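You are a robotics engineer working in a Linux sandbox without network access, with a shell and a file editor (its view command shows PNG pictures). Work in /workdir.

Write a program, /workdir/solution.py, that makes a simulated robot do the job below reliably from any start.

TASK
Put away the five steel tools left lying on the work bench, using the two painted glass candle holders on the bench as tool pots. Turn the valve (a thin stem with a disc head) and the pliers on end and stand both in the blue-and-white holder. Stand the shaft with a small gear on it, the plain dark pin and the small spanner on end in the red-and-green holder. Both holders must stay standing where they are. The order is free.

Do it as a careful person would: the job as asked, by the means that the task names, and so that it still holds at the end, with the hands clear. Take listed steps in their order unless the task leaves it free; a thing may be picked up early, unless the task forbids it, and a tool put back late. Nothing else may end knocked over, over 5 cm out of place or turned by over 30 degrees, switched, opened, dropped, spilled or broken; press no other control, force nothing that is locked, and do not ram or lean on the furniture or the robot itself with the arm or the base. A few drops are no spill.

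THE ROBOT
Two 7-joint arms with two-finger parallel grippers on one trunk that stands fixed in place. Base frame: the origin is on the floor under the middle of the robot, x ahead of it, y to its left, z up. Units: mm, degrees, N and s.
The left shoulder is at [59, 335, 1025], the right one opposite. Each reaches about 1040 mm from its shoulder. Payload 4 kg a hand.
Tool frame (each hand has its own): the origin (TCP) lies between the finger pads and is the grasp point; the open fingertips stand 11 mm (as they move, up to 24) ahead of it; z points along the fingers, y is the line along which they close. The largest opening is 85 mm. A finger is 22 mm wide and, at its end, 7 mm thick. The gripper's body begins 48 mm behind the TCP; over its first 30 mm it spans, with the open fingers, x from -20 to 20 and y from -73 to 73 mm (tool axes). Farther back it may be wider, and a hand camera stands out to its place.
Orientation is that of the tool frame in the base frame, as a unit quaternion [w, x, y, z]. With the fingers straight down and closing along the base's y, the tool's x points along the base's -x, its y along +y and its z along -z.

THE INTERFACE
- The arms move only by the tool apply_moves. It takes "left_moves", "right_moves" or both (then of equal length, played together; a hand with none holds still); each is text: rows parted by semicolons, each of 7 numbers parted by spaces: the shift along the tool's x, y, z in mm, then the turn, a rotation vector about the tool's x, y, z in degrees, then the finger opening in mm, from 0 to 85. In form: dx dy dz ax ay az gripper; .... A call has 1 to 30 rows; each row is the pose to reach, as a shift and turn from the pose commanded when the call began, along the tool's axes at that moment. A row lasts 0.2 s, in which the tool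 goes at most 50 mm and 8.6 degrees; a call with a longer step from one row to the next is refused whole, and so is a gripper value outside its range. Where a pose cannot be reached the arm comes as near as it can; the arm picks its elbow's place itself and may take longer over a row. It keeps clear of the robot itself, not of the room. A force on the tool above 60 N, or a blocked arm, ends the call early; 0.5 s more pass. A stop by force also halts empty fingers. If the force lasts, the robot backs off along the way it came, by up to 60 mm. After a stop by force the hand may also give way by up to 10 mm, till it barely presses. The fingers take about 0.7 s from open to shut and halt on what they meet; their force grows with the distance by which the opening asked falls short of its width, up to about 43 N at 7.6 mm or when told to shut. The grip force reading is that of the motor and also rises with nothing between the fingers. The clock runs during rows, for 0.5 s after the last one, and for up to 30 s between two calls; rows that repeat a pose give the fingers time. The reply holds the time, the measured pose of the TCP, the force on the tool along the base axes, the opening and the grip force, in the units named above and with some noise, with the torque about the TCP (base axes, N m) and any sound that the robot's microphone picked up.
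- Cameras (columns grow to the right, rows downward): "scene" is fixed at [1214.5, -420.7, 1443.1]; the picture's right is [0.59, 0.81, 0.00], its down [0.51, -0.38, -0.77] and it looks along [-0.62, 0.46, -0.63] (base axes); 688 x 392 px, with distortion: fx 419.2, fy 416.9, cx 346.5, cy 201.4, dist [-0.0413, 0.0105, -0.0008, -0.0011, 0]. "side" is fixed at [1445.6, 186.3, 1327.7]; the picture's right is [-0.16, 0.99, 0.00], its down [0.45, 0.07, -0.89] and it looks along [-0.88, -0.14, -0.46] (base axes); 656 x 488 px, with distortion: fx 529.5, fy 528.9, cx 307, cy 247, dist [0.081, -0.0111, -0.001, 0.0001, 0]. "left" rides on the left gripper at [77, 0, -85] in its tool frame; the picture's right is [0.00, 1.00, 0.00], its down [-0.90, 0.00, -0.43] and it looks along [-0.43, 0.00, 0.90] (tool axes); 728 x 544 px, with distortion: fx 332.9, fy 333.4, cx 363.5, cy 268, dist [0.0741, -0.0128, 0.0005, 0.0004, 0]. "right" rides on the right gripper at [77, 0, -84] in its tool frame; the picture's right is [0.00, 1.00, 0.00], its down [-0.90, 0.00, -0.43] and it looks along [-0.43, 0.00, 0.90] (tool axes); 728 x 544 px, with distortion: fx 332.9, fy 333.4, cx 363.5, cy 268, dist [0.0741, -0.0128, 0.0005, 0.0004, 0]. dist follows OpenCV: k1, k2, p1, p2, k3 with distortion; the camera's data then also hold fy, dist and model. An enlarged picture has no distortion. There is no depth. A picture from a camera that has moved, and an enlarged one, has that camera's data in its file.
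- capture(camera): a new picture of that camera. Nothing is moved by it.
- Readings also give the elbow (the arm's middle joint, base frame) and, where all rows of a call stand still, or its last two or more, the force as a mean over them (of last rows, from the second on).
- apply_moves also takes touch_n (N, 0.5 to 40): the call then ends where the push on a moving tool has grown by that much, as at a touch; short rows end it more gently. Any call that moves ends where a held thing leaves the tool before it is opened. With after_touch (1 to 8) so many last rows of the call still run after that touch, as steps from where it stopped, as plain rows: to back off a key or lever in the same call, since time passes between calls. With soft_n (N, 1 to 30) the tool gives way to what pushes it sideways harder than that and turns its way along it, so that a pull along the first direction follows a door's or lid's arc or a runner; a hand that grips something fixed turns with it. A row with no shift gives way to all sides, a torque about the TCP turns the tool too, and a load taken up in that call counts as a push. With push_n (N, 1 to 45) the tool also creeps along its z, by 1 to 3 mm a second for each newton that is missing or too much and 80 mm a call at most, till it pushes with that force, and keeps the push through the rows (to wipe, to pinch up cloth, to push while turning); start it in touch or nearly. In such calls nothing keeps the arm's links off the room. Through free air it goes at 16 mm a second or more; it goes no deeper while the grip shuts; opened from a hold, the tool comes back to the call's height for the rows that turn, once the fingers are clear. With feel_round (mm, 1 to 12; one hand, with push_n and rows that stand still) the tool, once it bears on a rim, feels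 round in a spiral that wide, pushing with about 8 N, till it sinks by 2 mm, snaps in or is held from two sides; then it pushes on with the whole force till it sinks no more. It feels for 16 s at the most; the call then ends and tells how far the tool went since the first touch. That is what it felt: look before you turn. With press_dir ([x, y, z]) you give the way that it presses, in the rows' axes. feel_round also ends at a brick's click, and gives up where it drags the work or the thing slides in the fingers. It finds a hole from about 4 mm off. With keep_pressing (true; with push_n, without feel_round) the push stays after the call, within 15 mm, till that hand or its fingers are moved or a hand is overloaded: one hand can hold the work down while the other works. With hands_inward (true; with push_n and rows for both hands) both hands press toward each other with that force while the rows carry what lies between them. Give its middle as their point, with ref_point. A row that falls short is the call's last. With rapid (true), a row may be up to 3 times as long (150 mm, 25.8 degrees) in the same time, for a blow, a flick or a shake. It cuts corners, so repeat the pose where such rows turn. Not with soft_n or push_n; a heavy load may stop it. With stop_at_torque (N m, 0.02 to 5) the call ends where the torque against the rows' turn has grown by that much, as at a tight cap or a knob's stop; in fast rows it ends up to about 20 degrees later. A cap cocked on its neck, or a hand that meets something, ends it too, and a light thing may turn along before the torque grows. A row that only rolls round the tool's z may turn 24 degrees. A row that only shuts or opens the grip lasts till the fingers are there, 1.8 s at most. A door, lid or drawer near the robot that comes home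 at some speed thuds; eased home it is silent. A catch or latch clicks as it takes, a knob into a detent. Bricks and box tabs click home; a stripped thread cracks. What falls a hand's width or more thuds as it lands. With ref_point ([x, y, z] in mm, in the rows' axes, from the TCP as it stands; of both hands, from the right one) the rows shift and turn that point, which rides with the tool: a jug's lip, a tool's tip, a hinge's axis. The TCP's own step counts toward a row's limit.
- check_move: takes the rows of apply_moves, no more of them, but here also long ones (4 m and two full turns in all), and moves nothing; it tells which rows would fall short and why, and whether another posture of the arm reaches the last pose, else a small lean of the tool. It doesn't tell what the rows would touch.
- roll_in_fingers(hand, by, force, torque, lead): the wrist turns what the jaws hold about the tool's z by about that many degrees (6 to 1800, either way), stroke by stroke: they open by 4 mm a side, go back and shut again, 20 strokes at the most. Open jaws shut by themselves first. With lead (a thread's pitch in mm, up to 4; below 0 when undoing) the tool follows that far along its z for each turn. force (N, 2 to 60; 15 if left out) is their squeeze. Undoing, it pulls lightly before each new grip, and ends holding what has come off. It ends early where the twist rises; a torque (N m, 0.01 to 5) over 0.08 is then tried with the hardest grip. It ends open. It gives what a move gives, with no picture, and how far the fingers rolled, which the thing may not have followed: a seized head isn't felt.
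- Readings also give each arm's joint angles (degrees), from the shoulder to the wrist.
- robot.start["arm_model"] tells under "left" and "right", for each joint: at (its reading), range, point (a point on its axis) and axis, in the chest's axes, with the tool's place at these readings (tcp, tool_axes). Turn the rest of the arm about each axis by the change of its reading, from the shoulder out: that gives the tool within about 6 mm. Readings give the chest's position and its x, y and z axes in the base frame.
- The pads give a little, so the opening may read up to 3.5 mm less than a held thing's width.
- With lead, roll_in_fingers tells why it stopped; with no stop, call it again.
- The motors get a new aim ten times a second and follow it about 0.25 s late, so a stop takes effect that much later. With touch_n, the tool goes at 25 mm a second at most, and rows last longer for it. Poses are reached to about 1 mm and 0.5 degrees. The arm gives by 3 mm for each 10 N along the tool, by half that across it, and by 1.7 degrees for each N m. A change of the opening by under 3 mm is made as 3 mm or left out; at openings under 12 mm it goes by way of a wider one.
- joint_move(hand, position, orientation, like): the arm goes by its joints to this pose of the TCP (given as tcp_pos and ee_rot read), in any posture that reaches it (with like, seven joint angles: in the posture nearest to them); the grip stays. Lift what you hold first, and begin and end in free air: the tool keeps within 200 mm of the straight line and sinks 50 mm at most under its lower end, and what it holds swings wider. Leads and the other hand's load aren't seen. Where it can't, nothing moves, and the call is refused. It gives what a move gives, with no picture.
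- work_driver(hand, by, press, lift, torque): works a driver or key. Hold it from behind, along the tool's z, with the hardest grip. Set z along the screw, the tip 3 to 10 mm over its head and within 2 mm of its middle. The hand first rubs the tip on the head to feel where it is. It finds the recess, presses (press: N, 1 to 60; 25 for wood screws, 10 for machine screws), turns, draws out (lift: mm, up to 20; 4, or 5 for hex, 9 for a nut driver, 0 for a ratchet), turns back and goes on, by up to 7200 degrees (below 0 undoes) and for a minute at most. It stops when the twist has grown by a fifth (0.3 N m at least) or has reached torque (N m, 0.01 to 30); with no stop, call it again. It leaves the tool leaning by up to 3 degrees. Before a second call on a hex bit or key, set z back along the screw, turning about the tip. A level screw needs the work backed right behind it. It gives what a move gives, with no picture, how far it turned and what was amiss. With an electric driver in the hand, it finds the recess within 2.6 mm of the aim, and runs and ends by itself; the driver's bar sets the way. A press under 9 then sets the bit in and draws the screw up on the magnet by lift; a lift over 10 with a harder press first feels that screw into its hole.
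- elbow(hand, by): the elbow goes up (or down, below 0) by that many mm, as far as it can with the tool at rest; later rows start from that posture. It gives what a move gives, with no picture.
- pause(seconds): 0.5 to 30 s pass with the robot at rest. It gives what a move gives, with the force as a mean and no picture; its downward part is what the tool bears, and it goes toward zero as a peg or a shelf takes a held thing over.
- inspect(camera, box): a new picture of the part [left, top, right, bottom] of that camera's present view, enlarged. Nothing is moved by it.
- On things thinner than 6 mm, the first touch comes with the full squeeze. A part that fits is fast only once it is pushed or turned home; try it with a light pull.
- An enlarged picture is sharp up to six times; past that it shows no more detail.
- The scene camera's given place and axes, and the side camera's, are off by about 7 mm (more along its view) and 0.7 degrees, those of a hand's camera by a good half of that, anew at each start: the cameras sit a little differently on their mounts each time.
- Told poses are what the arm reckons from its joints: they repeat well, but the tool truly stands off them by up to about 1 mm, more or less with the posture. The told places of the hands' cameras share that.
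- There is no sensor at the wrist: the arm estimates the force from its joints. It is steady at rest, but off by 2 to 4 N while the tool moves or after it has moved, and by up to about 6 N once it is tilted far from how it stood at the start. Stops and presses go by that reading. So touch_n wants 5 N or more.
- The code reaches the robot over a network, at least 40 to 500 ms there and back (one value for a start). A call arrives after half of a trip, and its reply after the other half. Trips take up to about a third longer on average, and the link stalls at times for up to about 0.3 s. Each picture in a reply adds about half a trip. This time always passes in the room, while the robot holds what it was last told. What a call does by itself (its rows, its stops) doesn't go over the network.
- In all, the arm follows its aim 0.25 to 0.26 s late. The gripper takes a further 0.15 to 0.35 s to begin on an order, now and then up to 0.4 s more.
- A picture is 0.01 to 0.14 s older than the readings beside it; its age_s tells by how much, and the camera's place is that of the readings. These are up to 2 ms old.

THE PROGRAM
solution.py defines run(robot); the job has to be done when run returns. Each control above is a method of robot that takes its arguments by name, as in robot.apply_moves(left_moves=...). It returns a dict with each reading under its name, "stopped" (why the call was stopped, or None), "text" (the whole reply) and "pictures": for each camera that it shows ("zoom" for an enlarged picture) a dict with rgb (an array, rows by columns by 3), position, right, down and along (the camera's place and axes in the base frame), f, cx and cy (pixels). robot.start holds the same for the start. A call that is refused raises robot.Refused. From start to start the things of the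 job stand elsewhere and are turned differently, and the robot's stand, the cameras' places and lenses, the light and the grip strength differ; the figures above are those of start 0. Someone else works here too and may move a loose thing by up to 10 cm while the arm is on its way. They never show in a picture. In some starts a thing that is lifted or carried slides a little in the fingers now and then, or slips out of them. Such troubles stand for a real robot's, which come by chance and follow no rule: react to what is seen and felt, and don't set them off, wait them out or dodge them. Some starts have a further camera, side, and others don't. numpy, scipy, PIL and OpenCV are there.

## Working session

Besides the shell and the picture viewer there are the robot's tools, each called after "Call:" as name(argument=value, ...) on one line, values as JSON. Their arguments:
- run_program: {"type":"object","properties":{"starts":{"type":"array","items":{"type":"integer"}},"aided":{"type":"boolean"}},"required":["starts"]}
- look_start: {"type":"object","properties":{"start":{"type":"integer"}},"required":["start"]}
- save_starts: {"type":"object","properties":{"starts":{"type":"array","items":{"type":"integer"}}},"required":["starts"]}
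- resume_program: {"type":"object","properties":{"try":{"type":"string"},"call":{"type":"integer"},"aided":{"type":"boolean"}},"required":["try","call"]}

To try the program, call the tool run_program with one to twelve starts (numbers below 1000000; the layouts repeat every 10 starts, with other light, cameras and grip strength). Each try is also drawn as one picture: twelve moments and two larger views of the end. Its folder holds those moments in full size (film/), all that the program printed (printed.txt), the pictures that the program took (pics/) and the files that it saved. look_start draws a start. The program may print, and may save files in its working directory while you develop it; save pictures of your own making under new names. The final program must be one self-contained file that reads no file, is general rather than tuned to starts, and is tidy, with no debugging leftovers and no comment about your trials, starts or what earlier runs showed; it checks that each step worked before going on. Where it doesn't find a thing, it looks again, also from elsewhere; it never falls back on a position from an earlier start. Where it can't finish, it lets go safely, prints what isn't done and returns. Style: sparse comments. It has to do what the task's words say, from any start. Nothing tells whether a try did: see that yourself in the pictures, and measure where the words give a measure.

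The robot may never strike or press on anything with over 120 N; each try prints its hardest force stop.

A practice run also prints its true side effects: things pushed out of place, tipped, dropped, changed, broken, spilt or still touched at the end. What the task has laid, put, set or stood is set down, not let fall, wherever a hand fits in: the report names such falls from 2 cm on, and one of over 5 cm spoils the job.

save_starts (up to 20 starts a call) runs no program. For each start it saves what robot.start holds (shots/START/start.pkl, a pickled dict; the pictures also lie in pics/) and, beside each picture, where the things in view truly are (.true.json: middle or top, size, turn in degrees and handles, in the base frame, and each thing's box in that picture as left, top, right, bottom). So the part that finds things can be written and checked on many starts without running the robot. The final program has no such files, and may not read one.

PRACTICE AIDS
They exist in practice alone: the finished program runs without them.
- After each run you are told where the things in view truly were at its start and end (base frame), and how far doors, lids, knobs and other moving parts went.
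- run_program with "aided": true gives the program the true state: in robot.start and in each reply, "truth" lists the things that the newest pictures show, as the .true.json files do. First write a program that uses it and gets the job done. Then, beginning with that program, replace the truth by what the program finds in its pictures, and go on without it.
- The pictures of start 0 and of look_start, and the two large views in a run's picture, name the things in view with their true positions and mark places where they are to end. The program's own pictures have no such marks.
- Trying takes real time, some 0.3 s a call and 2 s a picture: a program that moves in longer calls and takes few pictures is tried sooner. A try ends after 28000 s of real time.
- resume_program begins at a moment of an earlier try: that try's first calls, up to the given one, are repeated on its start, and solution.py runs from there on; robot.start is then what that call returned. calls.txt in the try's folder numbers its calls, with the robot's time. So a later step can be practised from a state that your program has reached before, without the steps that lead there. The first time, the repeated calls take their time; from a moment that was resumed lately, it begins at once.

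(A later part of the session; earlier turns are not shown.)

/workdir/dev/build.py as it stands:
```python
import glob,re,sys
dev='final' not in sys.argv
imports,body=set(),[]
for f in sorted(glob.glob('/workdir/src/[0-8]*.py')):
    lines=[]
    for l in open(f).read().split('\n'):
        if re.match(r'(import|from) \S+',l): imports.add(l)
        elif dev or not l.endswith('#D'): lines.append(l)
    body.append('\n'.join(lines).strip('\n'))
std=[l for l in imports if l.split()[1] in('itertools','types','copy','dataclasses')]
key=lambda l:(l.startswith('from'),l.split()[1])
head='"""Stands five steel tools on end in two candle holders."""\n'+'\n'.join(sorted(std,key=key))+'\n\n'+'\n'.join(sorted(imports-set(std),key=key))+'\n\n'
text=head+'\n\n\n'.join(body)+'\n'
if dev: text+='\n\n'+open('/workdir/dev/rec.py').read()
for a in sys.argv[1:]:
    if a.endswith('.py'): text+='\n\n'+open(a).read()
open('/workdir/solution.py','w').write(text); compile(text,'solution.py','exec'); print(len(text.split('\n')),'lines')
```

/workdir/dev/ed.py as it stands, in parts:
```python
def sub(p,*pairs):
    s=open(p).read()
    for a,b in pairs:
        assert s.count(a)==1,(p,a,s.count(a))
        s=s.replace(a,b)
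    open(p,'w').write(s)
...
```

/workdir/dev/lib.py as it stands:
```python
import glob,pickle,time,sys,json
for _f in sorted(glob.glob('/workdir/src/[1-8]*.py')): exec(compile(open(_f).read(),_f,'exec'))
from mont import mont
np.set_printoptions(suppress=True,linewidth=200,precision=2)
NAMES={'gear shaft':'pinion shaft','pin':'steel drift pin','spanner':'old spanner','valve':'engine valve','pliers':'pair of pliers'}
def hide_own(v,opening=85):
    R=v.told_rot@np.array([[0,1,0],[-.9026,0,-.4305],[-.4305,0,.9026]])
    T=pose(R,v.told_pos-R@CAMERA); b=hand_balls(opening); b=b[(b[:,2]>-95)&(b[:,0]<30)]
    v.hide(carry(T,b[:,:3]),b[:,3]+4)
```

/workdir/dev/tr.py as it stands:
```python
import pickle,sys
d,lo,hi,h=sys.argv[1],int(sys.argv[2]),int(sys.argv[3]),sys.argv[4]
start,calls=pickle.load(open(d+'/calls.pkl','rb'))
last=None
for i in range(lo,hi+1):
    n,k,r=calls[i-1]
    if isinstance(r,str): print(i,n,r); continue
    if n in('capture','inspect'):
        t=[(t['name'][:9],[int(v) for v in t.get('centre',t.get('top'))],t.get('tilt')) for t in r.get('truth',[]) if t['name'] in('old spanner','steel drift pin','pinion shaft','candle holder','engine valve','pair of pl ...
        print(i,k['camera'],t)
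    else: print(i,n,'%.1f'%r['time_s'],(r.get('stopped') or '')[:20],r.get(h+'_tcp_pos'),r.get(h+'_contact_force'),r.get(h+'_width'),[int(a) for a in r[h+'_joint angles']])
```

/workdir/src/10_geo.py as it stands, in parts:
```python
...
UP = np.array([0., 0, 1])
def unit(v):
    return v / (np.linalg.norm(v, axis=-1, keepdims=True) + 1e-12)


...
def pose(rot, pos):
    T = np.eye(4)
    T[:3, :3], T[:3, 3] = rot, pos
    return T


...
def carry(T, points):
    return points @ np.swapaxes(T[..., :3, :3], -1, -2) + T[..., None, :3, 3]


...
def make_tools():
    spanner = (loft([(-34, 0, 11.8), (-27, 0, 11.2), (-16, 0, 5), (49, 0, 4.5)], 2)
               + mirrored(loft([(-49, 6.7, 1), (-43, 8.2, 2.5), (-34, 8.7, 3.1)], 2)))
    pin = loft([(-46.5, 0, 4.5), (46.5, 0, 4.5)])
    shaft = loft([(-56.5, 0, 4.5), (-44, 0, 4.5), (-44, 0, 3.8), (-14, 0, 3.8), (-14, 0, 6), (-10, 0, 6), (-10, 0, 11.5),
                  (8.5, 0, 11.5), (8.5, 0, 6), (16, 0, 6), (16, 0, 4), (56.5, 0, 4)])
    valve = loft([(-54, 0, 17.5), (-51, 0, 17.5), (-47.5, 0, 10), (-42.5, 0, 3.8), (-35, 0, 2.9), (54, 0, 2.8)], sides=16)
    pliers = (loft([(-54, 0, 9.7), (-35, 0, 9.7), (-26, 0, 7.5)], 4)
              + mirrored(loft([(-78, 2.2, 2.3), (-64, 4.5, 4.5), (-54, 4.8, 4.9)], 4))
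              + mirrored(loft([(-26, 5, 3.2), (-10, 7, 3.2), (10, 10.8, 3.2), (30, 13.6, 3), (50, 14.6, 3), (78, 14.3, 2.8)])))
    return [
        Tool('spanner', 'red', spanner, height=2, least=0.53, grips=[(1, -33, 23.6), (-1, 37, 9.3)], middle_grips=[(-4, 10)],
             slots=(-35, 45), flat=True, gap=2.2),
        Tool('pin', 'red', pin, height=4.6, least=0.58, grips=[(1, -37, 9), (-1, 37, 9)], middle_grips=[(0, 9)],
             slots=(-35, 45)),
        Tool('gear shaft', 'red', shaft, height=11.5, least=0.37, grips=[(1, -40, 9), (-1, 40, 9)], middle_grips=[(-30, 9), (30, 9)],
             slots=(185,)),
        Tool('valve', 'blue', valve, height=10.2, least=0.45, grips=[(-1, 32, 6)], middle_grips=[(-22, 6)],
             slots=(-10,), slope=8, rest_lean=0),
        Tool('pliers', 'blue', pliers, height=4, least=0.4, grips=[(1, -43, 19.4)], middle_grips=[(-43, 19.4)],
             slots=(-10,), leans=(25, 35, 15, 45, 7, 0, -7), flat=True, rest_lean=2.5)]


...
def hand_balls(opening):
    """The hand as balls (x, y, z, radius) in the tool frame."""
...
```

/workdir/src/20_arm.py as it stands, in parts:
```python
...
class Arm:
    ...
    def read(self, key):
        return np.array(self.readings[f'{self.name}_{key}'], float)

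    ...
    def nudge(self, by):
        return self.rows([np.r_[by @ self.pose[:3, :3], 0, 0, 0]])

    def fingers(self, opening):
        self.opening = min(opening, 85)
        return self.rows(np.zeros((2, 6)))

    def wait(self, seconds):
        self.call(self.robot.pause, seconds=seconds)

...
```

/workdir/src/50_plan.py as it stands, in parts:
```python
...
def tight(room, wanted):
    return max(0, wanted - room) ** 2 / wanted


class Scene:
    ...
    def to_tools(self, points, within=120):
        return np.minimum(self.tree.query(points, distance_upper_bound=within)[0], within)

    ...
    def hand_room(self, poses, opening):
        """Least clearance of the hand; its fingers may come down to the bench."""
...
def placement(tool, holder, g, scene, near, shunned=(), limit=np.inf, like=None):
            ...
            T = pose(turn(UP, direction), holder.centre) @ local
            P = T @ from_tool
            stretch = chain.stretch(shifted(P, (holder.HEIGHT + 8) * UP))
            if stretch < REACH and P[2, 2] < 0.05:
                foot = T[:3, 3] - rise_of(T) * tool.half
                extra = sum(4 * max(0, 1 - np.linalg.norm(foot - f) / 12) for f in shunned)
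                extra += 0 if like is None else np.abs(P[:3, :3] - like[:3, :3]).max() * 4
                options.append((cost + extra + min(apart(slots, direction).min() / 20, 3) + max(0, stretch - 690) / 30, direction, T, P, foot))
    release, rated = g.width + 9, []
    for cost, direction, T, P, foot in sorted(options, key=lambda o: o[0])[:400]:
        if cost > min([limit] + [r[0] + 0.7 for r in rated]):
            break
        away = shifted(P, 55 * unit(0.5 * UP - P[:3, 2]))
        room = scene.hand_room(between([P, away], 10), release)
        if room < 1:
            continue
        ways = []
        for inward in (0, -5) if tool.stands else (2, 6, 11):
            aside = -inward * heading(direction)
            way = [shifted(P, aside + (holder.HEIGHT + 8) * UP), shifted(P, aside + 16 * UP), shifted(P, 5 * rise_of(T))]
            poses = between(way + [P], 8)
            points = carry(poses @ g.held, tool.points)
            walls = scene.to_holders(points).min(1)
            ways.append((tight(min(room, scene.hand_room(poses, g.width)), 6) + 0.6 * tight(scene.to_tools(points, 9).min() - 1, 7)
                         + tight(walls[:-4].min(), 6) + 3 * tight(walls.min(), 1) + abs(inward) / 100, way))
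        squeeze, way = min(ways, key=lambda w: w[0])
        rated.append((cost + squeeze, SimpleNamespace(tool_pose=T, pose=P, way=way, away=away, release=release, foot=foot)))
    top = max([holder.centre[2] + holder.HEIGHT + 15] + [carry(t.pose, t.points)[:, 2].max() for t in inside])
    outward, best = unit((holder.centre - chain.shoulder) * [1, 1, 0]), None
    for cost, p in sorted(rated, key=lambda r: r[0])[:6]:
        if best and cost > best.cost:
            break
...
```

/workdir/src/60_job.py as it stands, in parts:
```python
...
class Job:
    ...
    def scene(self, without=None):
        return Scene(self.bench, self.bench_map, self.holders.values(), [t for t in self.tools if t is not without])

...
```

```bash
cd /workdir && python3 dev/tr.py runs/015_start128 80 91 right; python3 dev/tr.py runs/015_start129 81 92 right; python3 dev/tr.py runs/015_start127 92 103 right; cat dev/pics.py | head -30
```

```text
80 apply_moves 165.6  [793.6, -246.9, 982.3] [0.5, 1.0, 1.6] 8.8 [1, 46, -34, 78, 87, 54, 81]
81 apply_moves 169.0  [793.9, -246.0, 914.4] [0.6, 0.7, 0.8] 8.8 [3, 51, -30, 81, 93, 51, 72]
82 apply_moves 170.9  [800.3, -249.1, 903.6] [-0.5, 2.2, 0.9] 8.8 [2, 52, -30, 81, 94, 51, 71]
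83 apply_moves 173.9 stopped in row 12 (r [799.8, -249.3, 897.8] [-0.1, 1.1, 1.6] 8.8 [3, 53, -29, 82, 96, 50, 69]
84 right [('engine va', [772, 104, 810], 82), ('candle ho', [687, -41, 806], None), ('pinion sh', [664, 250, 812], 90), ('candle ho', [793, -247, 806], None), ('steel dri', [817, -258, 853], 4), ('old spann', [815, -231, 855], 5), ('pair of p', [702, 373, 804], 89)]
85 left [('engine va', [772, 104, 810], 82), ('candle ho', [687, -41, 806], None), ('pinion sh', [664, 250, 812], 90), ('candle ho', [793, -247, 806], None), ('steel dri', [817, -258, 853], 4), ('old spann', [815, -231, 855], 5), ('pair of p', [702, 373, 804], 89)]
86 apply_moves 175.8  [799.9, -249.3, 897.7] [0.0, 1.0, 1.4] 18.3 [3, 53, -29, 82, 96, 50, 69]
87 apply_moves 177.7  [771.9, -235.8, 944.3] [0.9, 0.8, 0.0] 18.3 [3, 47, -31, 84, 90, 53, 73]
88 apply_moves 178.7  [771.8, -236.0, 993.5] [-1.3, 1.2, -1.0] 18.3 [3, 43, -33, 81, 84, 55, 81]
89 apply_moves 180.4  [771.8, -236.5, 993.6] [-0.9, 1.5, -0.9] 85.3 [3, 43, -33, 81, 84, 54, 81]
90 right [('engine va', [772, 104, 810], 82), ('candle ho', [687, -41, 806], None), ('pinion sh', [664, 250, 812], 90), ('candle ho', [793, -247, 806], None), ('steel dri', [791, -255, 844], 41), ('old spann', [791, -244, 844], 43), ('pair of p', [702, 373, 804], 89)]
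91 left [('engine va', [772, 104, 810], 82), ('candle ho', [687, -41, 806], None), ('pinion sh', [664, 250, 812], 90), ('candle ho', [793, -247, 806], None), ('steel dri', [791, -255, 844], 41), ('old spann', [791, -244, 844], 43), ('pair of p', [702, 373, 804], 89)]
81 apply_moves 185.2  [783.9, -92.1, 980.9] [2.1, -2.6, 2.1] 8.8 [19, 53, -32, 63, -97, -66, -97]
82 apply_moves 188.7  [784.4, -91.3, 914.8] [1.9, -0.8, 2.4] 8.8 [20, 57, -29, 66, -92, -63, -105]
83 apply_moves 190.8  [789.9, -94.5, 902.7] [0.2, -1.0, 1.2] 8.8 [20, 59, -28, 66, -92, -62, -106]
84 apply_moves 193.3 stopped in row 9 (ri [790.1, -95.0, 898.7] [1.1, -0.6, 3.3] 8.8 [20, 59, -28, 66, -92, -62, -106]
85 right [('engine va', [772, 154, 810], 82), ('candle ho', [658, 59, 806], None), ('pinion sh', [664, 300, 812], 90), ('candle ho', [782, -94, 806], None), ('steel dri', [806, -102, 853], 6), ('old spann', [802, -75, 855], 4), ('pair of p', [702, 423, 804], 89)]
86 left [('engine va', [772, 154, 810], 82), ('candle ho', [658, 59, 806], None), ('pinion sh', [664, 300, 812], 90), ('candle ho', [782, -94, 806], None), ('steel dri', [806, -102, 853], 6), ('old spann', [802, -75, 855], 4), ('pair of p', [702, 423, 804], 89)]
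87 apply_moves 195.5  [790.1, -95.0, 898.7] [1.5, -0.6, 2.6] 18.4 [20, 59, -28, 66, -92, -62, -106]
88 apply_moves 197.6  [760.9, -80.9, 943.1] [1.9, -2.1, 0.7] 18.4 [21, 54, -30, 69, -94, -65, -105]
89 apply_moves 198.9  [761.4, -81.5, 992.5] [2.3, -1.7, 2.0] 18.4 [21, 51, -32, 65, -98, -68, -98]
90 apply_moves 200.8  [761.4, -81.2, 993.0] [2.3, -1.5, 2.2] 85.3 [21, 51, -31, 65, -98, -68, -98]
91 right [('engine va', [772, 154, 810], 82), ('candle ho', [658, 59, 806], None), ('pinion sh', [664, 300, 812], 90), ('candle ho', [782, -94, 806], None), ('steel dri', [782, -93, 843], 42), ('old spann', [799, -73, 855], 10), ('pair of p', [702, 423, 804], 89)]
92 left [('engine va', [772, 154, 810], 82), ('candle ho', [658, 59, 806], None), ('pinion sh', [664, 300, 812], 90), ('candle ho', [782, -94, 806], None), ('steel dri', [782, -93, 843], 42), ('old spann', [799, -73, 855], 10), ('pair of p', [702, 423, 804], 89)]
92 apply_moves 213.8  [752.3, -296.0, 979.5] [-0.9, -2.0, 0.8] 8.7 [-20, 38, -14, 89, -61, 30, -84]
93 apply_moves 217.4  [751.9, -295.8, 911.3] [0.2, -1.3, 0.7] 8.7 [-24, 45, -20, 92, -69, 22, -70]
94 apply_moves 219.6  [756.8, -291.8, 901.4] [-1.8, -3.0, 1.2] 8.7 [-25, 46, -23, 92, -71, 20, -66]
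95 apply_moves 222.3 stopped in row 10 (r [757.4, -292.4, 898.2] [-0.1, -2.2, 1.6] 8.7 [-26, 47, -24, 92, -72, 20, -64]
96 right [('engine va', [722, 54, 810], 82), ('candle ho', [721, -152, 806], None), ('pinion sh', [614, 200, 812], 90), ('candle ho', [750, -298, 806], None), ('steel dri', [772, -283, 853], 5), ('old spann', [774, -312, 855], 5), ('pair of p', [652, 323, 804], 89)]
97 left [('engine va', [722, 54, 810], 82), ('candle ho', [721, -152, 806], None), ('pinion sh', [614, 200, 812], 90), ('candle ho', [750, -298, 806], None), ('steel dri', [772, -283, 853], 5), ('old spann', [774, -312, 855], 5), ('pair of p', [652, 323, 804], 89)]
98 apply_moves 224.9  [756.6, -291.6, 898.1] [1.2, -2.6, 1.5] 17.9 [-25, 47, -23, 91, -71, 20, -66]
99 apply_moves 227.1  [731.2, -310.4, 940.8] [1.1, -1.8, -0.7] 17.9 [-26, 40, -20, 94, -68, 26, -71]
100 apply_moves 228.4  [732.2, -310.2, 992.0] [1.6, -1.5, 0.4] 17.9 [-23, 35, -14, 91, -60, 32, -83]
101 apply_moves 230.6  [732.0, -310.0, 991.6] [1.3, -1.6, 0.4] 85.1 [-23, 35, -14, 91, -60, 32, -83]
102 right [('engine va', [722, 54, 810], 82), ('candle ho', [721, -152, 806], None), ('pinion sh', [614, 200, 812], 90), ('candle ho', [752, -298, 806], None), ('steel dri', [757, -298, 844], 41), ('old spann', [749, -305, 845], 41), ('pair of p', [652, 323, 804], 89)]
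103 left [('engine va', [722, 54, 810], 82), ('candle ho', [721, -152, 806], None), ('pinion sh', [614, 200, 812], 90), ('candle ho', [752, -298, 806], None), ('steel dri', [757, -298, 844], 41), ('old spann', [749, -305, 845], 41), ('pair of p', [652, 323, 804], 89)]
"""pics.py run first last [cols width]: montage of the pictures taken in those calls"""
import sys,pickle,numpy as np,cv2
d=sys.argv[1]; start,calls=pickle.load(open(d+'/calls.pkl','rb'))
idx=[]
for a in sys.argv[2].split(','):
    lo,_,hi=a.partition('-'); idx+=range(int(lo),int(hi or lo)+1)
cols=int(sys.argv[3]) if len(sys.argv)>3 else 3; w=int(sys.argv[4]) if len(sys.argv)>4 else 520
ims=[]
for i in idx:
    n,k,r=calls[i-1]
    if isinstance(r,dict) and n in('capture','inspect'):
        for c,p in r['pictures'].items():
            im=cv2.resize(p['rgb'][...,::-1],(w,w*3//4),interpolation=cv2.INTER_AREA); cv2.putText(im,f"{i} {n} {k['camera']}",(5,18),0,0.6,(0,255,255),2); ims.append(im)
while len(ims)%cols: ims.append(ims[0]*0)
cv2.imwrite('/tmp/m.png',np.vstack([np.hstack(ims[i:i+cols]) for i in range(0,len(ims),cols)]))
```

```bash
cd /workdir && cat > dev/e6.py <<'E'
def run(robot):
    rd=dict(robot.start)
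    robot.start['pictures']=robot.capture(camera='right')['pictures']; a=Arm(robot,'right',rd); a.opening=0
    def show(tag):
        r=robot.inspect(camera='right',box=[250,200,480,372])
        print(tag,a.pose[:3,3].round(1),a.width,[(t['name'][:7],t['centre'],t.get('tilt')) for t in r['truth'] if t['name'] in('old spanner','steel drift pin','pinion shaft')])
    print(a.pose.round(2))
    show('before')
    a.fingers(18); show('open'); a.wait(1); show('wait')
    d=unit(0.5*UP-a.pose[:3,2])
    for i in range(5):
        a.nudge(7*d); show('back')
E
python3 dev/build.py dev/e6.py
```

```text
1523 lines
```

Call:
resume_program(try="015_start128", call=83, aided=true)

```text
start 128: the program ran to its end; ended at 182 s after 16 calls; force stops 0; side effects: none; picture: runs/016_start128/film.png
truly, at the start (base frame, mm): engine valve middle [772.0, 104.0, 810.0], turned 32.0 degrees; candle holder top [687.0, -41.0, 806.0], turned -112.0 degrees; pinion shaft middle [664.0, 250.0, 812.0], turned -90.0 degrees; candle holder top [793.0, -247.0, 806.0], turned 108.0 degrees; steel drift pin middle [733.0, -350.0, 805.0], turned -90.0 degrees; old spanner middle [671.0, -250.0, 802.0], turned -90.0 degrees; pair of pliers middle [702.0, 373.0, 804.0], turned -90.0 degrees; painted candle holder middle [687.0, -41.0, 837.0], turned -49.0 degrees; painted candle holder middle [793.0, -247.0, 837.0], turned 178.0 degrees; pliers handle middle [688.0, 365.0, 805.0], turned to -0.0 degrees (shut 0.0, open 28.0)
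truly, at the end (base frame, mm): engine valve middle [772.0, 104.0, 810.0], turned 32.0 degrees; candle holder top [687.0, -41.0, 806.0], turned -112.0 degrees; pinion shaft middle [664.0, 250.0, 812.0], turned -90.0 degrees; candle holder top [793.0, -247.0, 806.0], turned 109.0 degrees; steel drift pin middle [814.0, -257.0, 853.0], turned 63.0 degrees; old spanner middle [792.0, -245.0, 844.0], turned 139.0 degrees; pair of pliers middle [702.0, 373.0, 804.0], turned -90.0 degrees; painted candle holder middle [793.0, -247.0, 837.0], turned 178.0 degrees; painted candle holder middle [687.0, -41.0, 837.0], turned -49.0 degrees; corded bracelet middle [900.0, -190.0, 808.0], turned -90.0 degrees; leather strap middle [865.0, -400.0, 802.0], turned -92.0 degrees; brown fob rivet middle [900.0, 5.0, 810.0], slid to 0.0 (shut 0.0, open 3.0); leather strap middle [920.0, -380.0, 802.0], turned -90.0 degrees; leather key fob middle [900.0, -10.0, 803.0], turned -90.0 degrees; brown fob key ring middle [900.0, 32.0, 803.0], turned to -0.1 degrees (shut -120.0, open 120.0); ribbon bracelet middle [975.0, -100.0, 812.0], turned -90.0 degrees
truly, parts that move: pliers handle turns from 0 (shut) to 28 (open) degrees: -0 at the start, -0 to -0 on the way, -0 at the end; tag drawer slides from 0 (shut) to 320 (open) mm: 0 at the start, 0 to 0 on the way, 0 at the end; brown fob key ring turns from -120 (shut) to 120 (open) degrees: -0.1 at the start, -0.1 to -0.1 on the way, -0.1 at the end; press lever turns from 0 (shut) to 63 (open) degrees: -0 at the start, -0 to -0 on the way, -0 at the end; burnisher switch turns from 0 (shut) to 60 (open) degrees: 0 at the start, 0 to 0 on the way, 0 at the end; brown fob rivet slides from 0 (shut) to 3 (open) mm: 0 at the start, 0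 to 0 on the way, 0 at the end; teal fob key ring turns from -120 (shut) to 120 (open) degrees: -0.1 at the start, -0.1 to -0.1 on the way, -0.1 at the end; teal fob rivet slides from 0 (shut) to 3 (open) mm: 0 at the start, 0 to 0 on the way, 0 at the end
[[  -0.6    0.4    0.7  799.8]
 [   0.3    0.9   -0.3 -249.3]
 [  -0.8    0.    -0.6  897.7]
 [   0.     0.     0.     1. ]]
before [ 799.8 -249.3  897.7] 8.8 [('pinion ', [664.0, 250.0, 812.0], 90), ('steel d', [817.0, -258.0, 853.0], 4), ('old spa', [815.0, -231.0, 855.0], 5)]
open [ 799.8 -249.3  897.6] 18.3 [('pinion ', [664.0, 250.0, 812.0], 90), ('steel d', [812.0, -256.0, 853.0], 3), ('old spa', [792.0, -245.0, 844.0], 42)]
wait [ 799.9 -249.3  897.7] 18.3 [('pinion ', [664.0, 250.0, 812.0], 90), ('steel d', [814.0, -257.0, 853.0], 0), ('old spa', [792.0, -245.0, 844.0], 42)]
back [ 796.7 -247.6  903. ] 18.3 [('pinion ', [664.0, 250.0, 812.0], 90), ('steel d', [814.0, -257.0, 853.0], 0), ('old spa', [792.0, -245.0, 844.0], 42)]
back [ 793.1 -245.8  909.6] 18.3 [('pinion ', [664.0, 250.0, 812.0], 90), ('steel d', [814.0, -257.0, 853.0], 0), ('old spa', [792.0, -245.0, 844.0], 42)]
back [ 788.7 -244.   914.7] 18.3 [('pinion ', [664.0, 250.0, 812.0], 90), ('steel d', [814.0, -257.0, 853.0], 0), ('old spa', [792.0, -245.0, 844.0], 42)]
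back [ 785.2 -242.5  920.1] 18.3 [('pinion ', [664.0, 250.0, 812.0], 90), ('steel d', [814.0, -257.0, 853.0], 0), ('old spa', [792.0, -245.0, 844.0], 42)]
back [ 782.  -240.9  926.7] 18.3 [('pinion ', [664.0, 250.0, 812.0], 90), ('steel d', [814.0, -257.0, 853.0], 0), ('old spa', [792.0, -245.0, 844.0], 42)]
```

```bash
cd /workdir && cat dev/sim.py dev/ed.py; python3 dev/build.py; time python3 dev/sim.py 0 10 2>&1 | tail -70
```

```text
import sys; sys.path.insert(0,'/workdir/dev')
from lib import *
class FakeRobot:
    Refused=Exception
    def __init__(s,n): s.start=pickle.load(open(f'/workdir/shots/{n}/start.pkl','rb'))
class BM:
    bare=top=None
    @staticmethod
    def at(i,p): return np.full(p.shape[:-1],99.)
def world(n):
    rb=FakeRobot(n); rd=dict(rb.start); arms=[Arm(rb,h,rd) for h in('left','right')]
    for a in arms: rd[a.name+'_joint angles']=[-51,-2,-34,106,-10,53,21]
    th=json.load(open(f'/workdir/shots/{n}/pics/000_scene.true.json'))['things']
    T={t['name']:t for t in th}
    H={'blue':Holder('blue',1),'red':Holder('red',1.05)}
    for t in th:
        if t['name']=='candle holder': H['blue' if t['size'][0]==48 else 'red'].centre=np.array([*t['top'][:2],800.])
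    tools=make_tools()
    for t in tools:
        c=T[NAMES[t.name]]['centre']; t.pose=t.lying(c[0],c[1]-(3.5 if t.name=='pliers' else 0),92 if t.name=='valve' else 0,800)
    return rd,arms,H,tools
if __name__=='__main__':
  for n in map(int,sys.argv[1:]):
    rd,arms,H,tools=world(n); print('layout',n)
    for t in tools:
        t0=time.time()
        sc=Scene(800,BM,H.values(),tools); ot=Scene(800,BM,H.values(),[x for x in tools if x is not t])
        g=plan_transfer(arms,t,H[t.holder],sc,ot)
        if g is None: print('  ',t.name,'NONE'); continue
        p=g.place; up=rise_of(p.tool_pose)
        print('  ',t.name[:6],g.arm.name[0],g.choice,'c %.1f %.1f'%(g.cost,p.cost),'lean %.1f dir %.0f'%(np.degrees(np.arccos(min(1,up[2]))),bearing(up)),'az %.0f pitch %.0f'%(bearing(p.pose[:3,2]),-np.degrees(np.arcsin(p.pose[2,2]))),'room %.1f'%ot.hand_room(between([p.pose,p.away],5),p.release),'dq',np.degrees(np.abs(p.postures[0][1]-g.postures[0][2]).max()).round(),'%.1fs'%(time.time()-t0))
        t.pose=p.tool_pose; t.stored=True
def sub(p,*pairs):
    s=open(p).read()
    for a,b in pairs:
        assert s.count(a)==1,(p,a,s.count(a))
        s=s.replace(a,b)
    open(p,'w').write(s)
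def cut(p,start,end,new):
    s=open(p).read(); i=s.index(start); j=s.index(end,i) if end else len(s)
    open(p,'w').write(s[:i]+new+s[j:])
1509 lines
layout 0
   spanne r (1, -33, 23.6, 35, 1, 0, 0) c 0.0 1.2 lean 4.5 dir 45 az 45 pitch 39 room 3.8 dq 99.0 0.4s
   pin r (1, -37, 9, 35, 1, 0, 0) c 0.0 1.1 lean 4.5 dir -25 az -25 pitch 39 room 6.0 dq 157.0 0.2s
   gear s l (1, -40, 9, 35, 1, 0, 0) c 0.0 1.3 lean 4.5 dir -175 az -9 pitch 31 room 12.0 dq 180.0 0.4s
   valve l (-1, 32, 6, 35, 1, 14, 0) c 4.3 0.8 lean 0.0 dir 0 az -5 pitch 27 room 8.0 dq 121.0 0.2s
   pliers l (1, -43, 19.4, 25, 1, 0, 0) c 0.0 1.0 lean 2.5 dir -5 az -5 pitch 27 room 12.0 dq 85.0 0.3s
layout 10
   spanne r (1, -33, 23.6, 35, 1, 0, 0) c 0.0 1.2 lean 4.5 dir 45 az 45 pitch 39 room 3.8 dq 99.0 0.4s
   pin r (1, -37, 9, 35, 1, 0, 0) c 0.0 1.1 lean 4.5 dir -25 az -25 pitch 39 room 6.0 dq 157.0 0.2s
   gear s l (1, -40, 9, 35, 1, 0, 0) c 0.0 1.3 lean 4.5 dir -175 az -9 pitch 31 room 12.0 dq 180.0 0.4s
   valve l (-1, 32, 6, 35, 1, 14, 0) c 4.3 0.8 lean 0.0 dir 0 az -5 pitch 27 room 8.0 dq 121.0 0.2s
   pliers l (1, -43, 19.4, 25, 1, 0, 0) c 0.0 1.0 lean 2.5 dir -5 az -5 pitch 27 room 12.0 dq 85.0 0.3s
real	0m3.417s
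user	0m3.359s
sys	0m0.184s
```

```bash
cd /workdir && python3 dev/sim.py 0 1 2 3 4 5 6 7 8 9 > /tmp/a.txt 2>&1; python3 - <<'E'
exec(open('dev/ed.py').read())
sub('src/10_geo.py',("slots=(-35, 45), flat=True, gap=2.2","slots=(-55, 55), flat=True, gap=2.2"),("             slots=(-35, 45)),","             slots=(-55, 55), rest_lean=6.5),"))
sub('src/50_plan.py',("ways.append((tight(min(room, scene.hand_room(poses, g.width)), 6)","ways.append((tight(min(room, scene.hand_room(poses, g.width)), 6) + crowding"),
("        ways = []\n","        ways, crowding = [], tight((scene.to_tools(carry(P, fingers[:, :3]), 24) - fingers[:, 3]).min(), 12)\n"),
("    release, rated = g.width + 9, []\n","    release, rated = g.width + 9, []\n    fingers = hand_balls(release)\n    fingers = fingers[fingers[:, 3] < 12]\n"))
E
python3 dev/build.py; python3 dev/sim.py 0 1 2 3 4 5 6 7 8 9 > /tmp/b.txt 2>&1; paste -d'\n' <(grep -E "layout|spanne|pin|gear" /tmp/a.txt) <(grep -E "layout|spanne|pin|gear" /tmp/b.txt) | uniq | cut -c1-110
```

```text
1511 lines
layout 0
   spanne r (1, -33, 23.6, 35, 1, 0, 0) c 0.0 1.2 lean 4.5 dir 45 az 45 pitch 39 room 3.8 dq 99.0 0.4s
   spanne r (1, -33, 23.6, 35, 1, 0, 0) c 0.0 1.2 lean 4.5 dir 55 az 55 pitch 39 room 3.8 dq 100.0 0.3s
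   pin r (1, -37, 9, 35, 1, 0, 0) c 0.0 1.1 lean 4.5 dir -25 az -25 pitch 39 room 6.0 dq 157.0 0.2s
   pin r (1, -37, 9, 45, 1, 0, 0) c 0.7 2.2 lean 6.5 dir -35 az -18 pitch 51 room 5.2 dq 138.0 1.2s
   gear s l (1, -40, 9, 35, 1, 0, 0) c 0.0 1.3 lean 4.5 dir -175 az -9 pitch 31 room 12.0 dq 180.0 0.4s
layout 1
   spanne r (1, -33, 23.6, 35, 1, 0, 0) c 0.0 1.2 lean 4.5 dir 45 az 45 pitch 39 room 3.8 dq 99.0 0.2s
   spanne r (1, -33, 23.6, 35, 1, 0, 0) c 0.0 1.2 lean 4.5 dir 55 az 55 pitch 39 room 3.8 dq 99.0 0.2s
   pin r (1, -37, 9, 35, 1, 0, 0) c 0.0 1.1 lean 4.5 dir -25 az -25 pitch 39 room 6.0 dq 152.0 0.2s
   pin r (1, -37, 9, 45, 1, 0, 0) c 0.7 2.1 lean 6.5 dir -35 az -18 pitch 51 room 5.2 dq 119.0 1.2s
   gear s l (1, -40, 9, 35, 1, 0, 0) c 0.0 1.9 lean 4.5 dir -175 az -24 pitch 31 room 12.0 dq 181.0 1.1s
layout 2
   spanne r (1, -33, 23.6, 35, 1, 0, 0) c 0.0 1.4 lean 4.5 dir 45 az 45 pitch 39 room 3.8 dq 163.0 0.9s
   spanne r (1, -33, 23.6, 35, 1, 0, 0) c 0.0 1.4 lean 4.5 dir 55 az 55 pitch 39 room 3.8 dq 161.0 0.9s
   pin r (1, -37, 9, 35, 1, 0, 0) c 0.0 1.1 lean 4.5 dir -25 az -25 pitch 39 room 6.0 dq 157.0 0.2s
   pin r (1, -37, 9, 45, 1, 0, 0) c 0.7 2.1 lean 6.5 dir -35 az -18 pitch 51 room 5.2 dq 95.0 1.4s
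   gear s r (1, -40, 9, 35, 1, 0, 0) c 0.0 1.0 lean 4.5 dir -175 az 5 pitch 30 room 12.0 dq 101.0 0.7s
   gear s r (1, -40, 9, 35, 1, 0, 0) c 0.0 1.0 lean 4.5 dir -175 az 5 pitch 30 room 12.0 dq 101.0 0.6s
layout 3
   spanne r (1, -33, 23.6, 35, 1, 0, 0) c 0.0 1.3 lean 4.5 dir 45 az 45 pitch 39 room 3.8 dq 119.0 0.4s
   spanne r (1, -33, 23.6, 35, 1, 0, 0) c 0.0 1.2 lean 4.5 dir 55 az 55 pitch 39 room 3.8 dq 112.0 0.3s
   pin r (1, -37, 9, 35, 1, 0, 0) c 0.0 1.2 lean 4.5 dir -25 az -25 pitch 39 room 6.0 dq 160.0 0.2s
   pin r (1, -37, 9, 45, 1, 0, 0) c 0.7 2.1 lean 6.5 dir -35 az -18 pitch 51 room 5.2 dq 114.0 1.2s
   gear s l (1, -40, 9, 35, 1, 0, 0) c 0.0 0.9 lean 4.5 dir -175 az 5 pitch 30 room 12.0 dq 179.0 0.3s
layout 4
   spanne r (1, -33, 23.6, 45, 1, 0, 0) c 0.7 0.5 lean 4.5 dir 45 az 45 pitch 49 room 5.5 dq 102.0 0.8s
   spanne r (1, -33, 23.6, 35, 1, 0, 0) c 0.0 1.3 lean 4.5 dir 55 az 55 pitch 39 room 3.8 dq 111.0 0.2s
   pin r (1, -37, 9, 35, 1, 0, 0) c 0.0 1.2 lean 4.5 dir -25 az -25 pitch 39 room 6.0 dq 156.0 0.2s
   pin r (1, -37, 9, 45, 1, 0, 0) c 0.7 2.2 lean 6.5 dir -35 az -18 pitch 51 room 5.2 dq 111.0 1.1s
   gear s l (1, -40, 9, 35, 1, 0, 0) c 0.0 0.8 lean 4.5 dir -175 az 5 pitch 30 room 12.0 dq 179.0 0.2s
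layout 5
   spanne r (1, -33, 23.6, 45, 1, 0, 0) c 0.7 0.6 lean 4.5 dir 45 az 45 pitch 49 room 5.5 dq 107.0 0.5s
   spanne r (1, -33, 23.6, 35, 1, 0, 0) c 0.0 1.3 lean 4.5 dir 55 az 55 pitch 39 room 3.8 dq 123.0 0.2s
   pin r (1, -37, 9, 45, 1, 0, 0) c 0.7 1.1 lean 4.5 dir -25 az -25 pitch 49 room 5.9 dq 113.0 0.6s
   pin r (1, -37, 9, 45, 1, 0, 0) c 0.7 2.1 lean 6.5 dir -35 az -18 pitch 51 room 5.2 dq 109.0 1.1s
   gear s l (1, -40, 9, 35, 1, 0, 0) c 0.0 0.8 lean 4.5 dir -175 az 5 pitch 30 room 12.0 dq 180.0 0.5s
layout 6
   spanne r (1, -33, 23.6, 45, 1, 0, 0) c 0.7 0.6 lean 4.5 dir 45 az 45 pitch 49 room 5.5 dq 100.0 0.9s
   spanne r (1, -33, 23.6, 35, 1, 0, 0) c 0.0 1.3 lean 4.5 dir 55 az 55 pitch 39 room 3.8 dq 117.0 0.2s
   pin r (1, -37, 9, 35, 1, 0, 0) c 0.0 1.1 lean 4.5 dir -25 az -25 pitch 39 room 6.0 dq 150.0 0.2s
   pin r (1, -37, 9, 45, 1, 0, 0) c 0.7 2.1 lean 6.5 dir -35 az -18 pitch 51 room 5.2 dq 110.0 1.1s
   gear s l (1, -40, 9, 35, 1, 0, 0) c 0.0 0.8 lean 4.5 dir -175 az 5 pitch 30 room 12.0 dq 178.0 0.3s
layout 7
   spanne r (1, -33, 23.6, 35, 1, 0, 0) c 0.0 1.5 lean 4.5 dir -35 az -35 pitch 39 room 3.8 dq 161.0 0.7s
   spanne r (1, -33, 23.6, 35, 1, 0, 0) c 0.0 1.5 lean 4.5 dir 55 az 55 pitch 39 room 3.8 dq 174.0 0.6s
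   pin r (1, -37, 9, 35, 1, 0, 0) c 0.0 1.2 lean 4.5 dir 35 az 35 pitch 39 room 6.0 dq 147.0 0.2s
   pin r (1, -37, 9, 45, 1, 0, 0) c 0.7 2.1 lean 6.5 dir -35 az -18 pitch 51 room 5.2 dq 94.0 1.3s
   gear s r (1, -40, 9, 35, 1, 0, 0) c 0.0 0.8 lean 4.5 dir -175 az 5 pitch 30 room 12.0 dq 96.0 0.7s
layout 8
   spanne r (1, -33, 23.6, 35, 1, 0, 0) c 0.0 1.3 lean 4.5 dir 45 az 45 pitch 39 room 3.8 dq 117.0 0.2s
   spanne r (1, -33, 23.6, 35, 1, 0, 0) c 0.0 1.3 lean 4.5 dir 55 az 55 pitch 39 room 3.8 dq 116.0 0.2s
   pin r (1, -37, 9, 35, 1, 0, 0) c 0.0 1.1 lean 4.5 dir -25 az -25 pitch 39 room 6.0 dq 153.0 0.2s
   pin r (1, -37, 9, 45, 1, 0, 0) c 0.7 2.1 lean 6.5 dir -35 az -18 pitch 51 room 5.2 dq 107.0 1.1s
   gear s r (1, -40, 9, 35, 1, 0, 0) c 0.3 0.8 lean 4.5 dir -175 az 5 pitch 30 room 12.0 dq 125.0 0.7s
layout 9
   spanne r (1, -33, 23.6, 45, 1, 0, 0) c 0.7 0.5 lean 4.5 dir 45 az 45 pitch 49 room 5.5 dq 88.0 0.9s
   spanne r (1, -33, 23.6, 35, 1, 0, 0) c 0.0 1.2 lean 4.5 dir 55 az 55 pitch 39 room 3.8 dq 111.0 0.3s
   pin r (1, -37, 9, 35, 1, 0, 0) c 0.0 1.2 lean 4.5 dir -25 az -25 pitch 39 room 6.0 dq 160.0 0.2s
   pin r (1, -37, 9, 45, 1, 0, 0) c 0.7 2.2 lean 6.5 dir -35 az -18 pitch 51 room 5.2 dq 117.0 1.1s
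   gear s l (1, -40, 9, 35, 1, 0, 0) c 0.0 0.9 lean 4.5 dir -175 az 5 pitch 30 room 12.0 dq 189.0 0.4s
```

```bash
cd /workdir && python3 - <<'E'
exec(open('dev/ed.py').read())
sub('src/10_geo.py',("slots=(-55, 55), flat=True, gap=2.2","slots=(-35, 65), flat=True, gap=2.2"),("             slots=(-55, 55), rest_lean=6.5),","             slots=(-35, 65), rest_lean=6.5),"))
E
python3 dev/build.py; python3 dev/sim.py 0 1 2 3 4 5 6 7 8 9 > /tmp/b.txt 2>&1; grep -E "layout|spanne|pin|gear" /tmp/b.txt | cut -c1-110
```

```text
1511 lines
layout 0
   spanne r (1, -33, 23.6, 35, 1, 0, 0) c 0.0 1.4 lean 4.5 dir 65 az 65 pitch 39 room 3.8 dq 99.0 0.4s
   pin r (1, -37, 9, 45, 1, 0, 0) c 0.7 1.6 lean 6.5 dir -25 az -8 pitch 51 room 5.2 dq 128.0 0.8s
   gear s l (1, -40, 9, 35, 1, 0, 0) c 0.0 1.3 lean 4.5 dir -175 az -9 pitch 31 room 12.0 dq 180.0 0.4s
layout 1
   spanne r (1, -33, 23.6, 45, 1, 0, 0) c 0.7 0.6 lean 4.5 dir -35 az -35 pitch 49 room 5.5 dq 135.0 0.4s
   pin r (1, -37, 9, 45, 1, 0, 0) c 0.7 1.6 lean 6.5 dir 55 az 38 pitch 51 room 5.2 dq 92.0 0.7s
   gear s l (1, -40, 9, 35, 1, 0, 0) c 0.0 1.9 lean 4.5 dir -175 az -24 pitch 31 room 12.0 dq 181.0 1.1s
layout 2
   spanne r (1, -33, 23.6, 35, 1, 0, 0) c 0.0 1.5 lean 4.5 dir -35 az -35 pitch 39 room 3.8 dq 162.0 0.9s
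   pin r (1, -37, 9, 45, 1, 0, 0) c 0.7 1.7 lean 6.5 dir 55 az 38 pitch 51 room 5.2 dq 114.0 1.2s
   gear s r (1, -40, 9, 35, 1, 0, 0) c 0.0 1.0 lean 4.5 dir -175 az 5 pitch 30 room 12.0 dq 101.0 0.7s
layout 3
   spanne r (1, -33, 23.6, 35, 1, 0, 0) c 0.0 1.3 lean 4.5 dir 65 az 65 pitch 39 room 3.8 dq 111.0 0.4s
   pin r (1, -37, 9, 45, 1, 0, 0) c 0.7 1.6 lean 6.5 dir -25 az -8 pitch 51 room 5.2 dq 123.0 0.8s
   gear s l (1, -40, 9, 35, 1, 0, 0) c 0.0 0.9 lean 4.5 dir -175 az 5 pitch 30 room 12.0 dq 179.0 0.3s
layout 4
   spanne r (1, -33, 23.6, 35, 1, 0, 0) c 0.0 1.3 lean 4.5 dir 65 az 65 pitch 39 room 3.8 dq 111.0 0.2s
   pin r (1, -37, 9, 45, 1, 0, 0) c 0.7 1.6 lean 6.5 dir -25 az -8 pitch 51 room 5.2 dq 107.0 0.8s
   gear s l (1, -40, 9, 35, 1, 0, 0) c 0.0 0.8 lean 4.5 dir -175 az 5 pitch 30 room 12.0 dq 179.0 0.3s
layout 5
   spanne r (1, -33, 23.6, 35, 1, 0, 0) c 0.0 1.3 lean 4.5 dir 65 az 65 pitch 39 room 3.8 dq 122.0 0.2s
   pin r (1, -37, 9, 45, 1, 0, 0) c 0.7 1.6 lean 6.5 dir -25 az -8 pitch 51 room 5.2 dq 107.0 0.8s
   gear s l (1, -40, 9, 35, 1, 0, 0) c 0.0 0.8 lean 4.5 dir -175 az 5 pitch 30 room 12.0 dq 180.0 0.5s
layout 6
   spanne r (1, -33, 23.6, 35, 1, 0, 0) c 0.0 1.3 lean 4.5 dir 65 az 65 pitch 39 room 3.8 dq 115.0 0.2s
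   pin r (1, -37, 9, 45, 1, 0, 0) c 0.7 1.6 lean 6.5 dir -25 az -8 pitch 51 room 5.2 dq 107.0 0.8s
   gear s l (1, -40, 9, 35, 1, 0, 0) c 0.0 0.8 lean 4.5 dir -175 az 5 pitch 30 room 12.0 dq 178.0 0.3s
layout 7
   spanne r (1, -33, 23.6, 35, 1, 0, 0) c 0.0 1.5 lean 4.5 dir -35 az -35 pitch 39 room 3.8 dq 161.0 0.7s
   pin r (1, -37, 9, 45, 1, 0, 0) c 0.7 1.7 lean 6.5 dir 55 az 38 pitch 51 room 5.2 dq 115.0 1.0s
   gear s r (1, -40, 9, 35, 1, 0, 0) c 0.0 0.8 lean 4.5 dir -175 az 5 pitch 30 room 12.0 dq 96.0 0.7s
layout 8
   spanne r (1, -33, 23.6, 35, 1, 0, 0) c 0.0 1.3 lean 4.5 dir 65 az 65 pitch 39 room 3.8 dq 113.0 0.2s
   pin r (1, -37, 9, 45, 1, 0, 0) c 0.7 1.6 lean 6.5 dir -25 az -8 pitch 51 room 5.2 dq 102.0 0.9s
   gear s r (1, -40, 9, 35, 1, 0, 0) c 0.3 0.8 lean 4.5 dir -175 az 5 pitch 30 room 12.0 dq 125.0 0.8s
layout 9
   spanne r (1, -33, 23.6, 35, 1, 0, 0) c 0.0 1.2 lean 4.5 dir 65 az 65 pitch 39 room 3.8 dq 111.0 0.4s
   pin r (1, -37, 9, 45, 1, 0, 0) c 0.7 1.6 lean 6.5 dir -25 az -8 pitch 51 room 5.2 dq 128.0 0.9s
   gear s l (1, -40, 9, 35, 1, 0, 0) c 0.0 0.9 lean 4.5 dir -175 az 5 pitch 30 room 12.0 dq 189.0 0.4s
```

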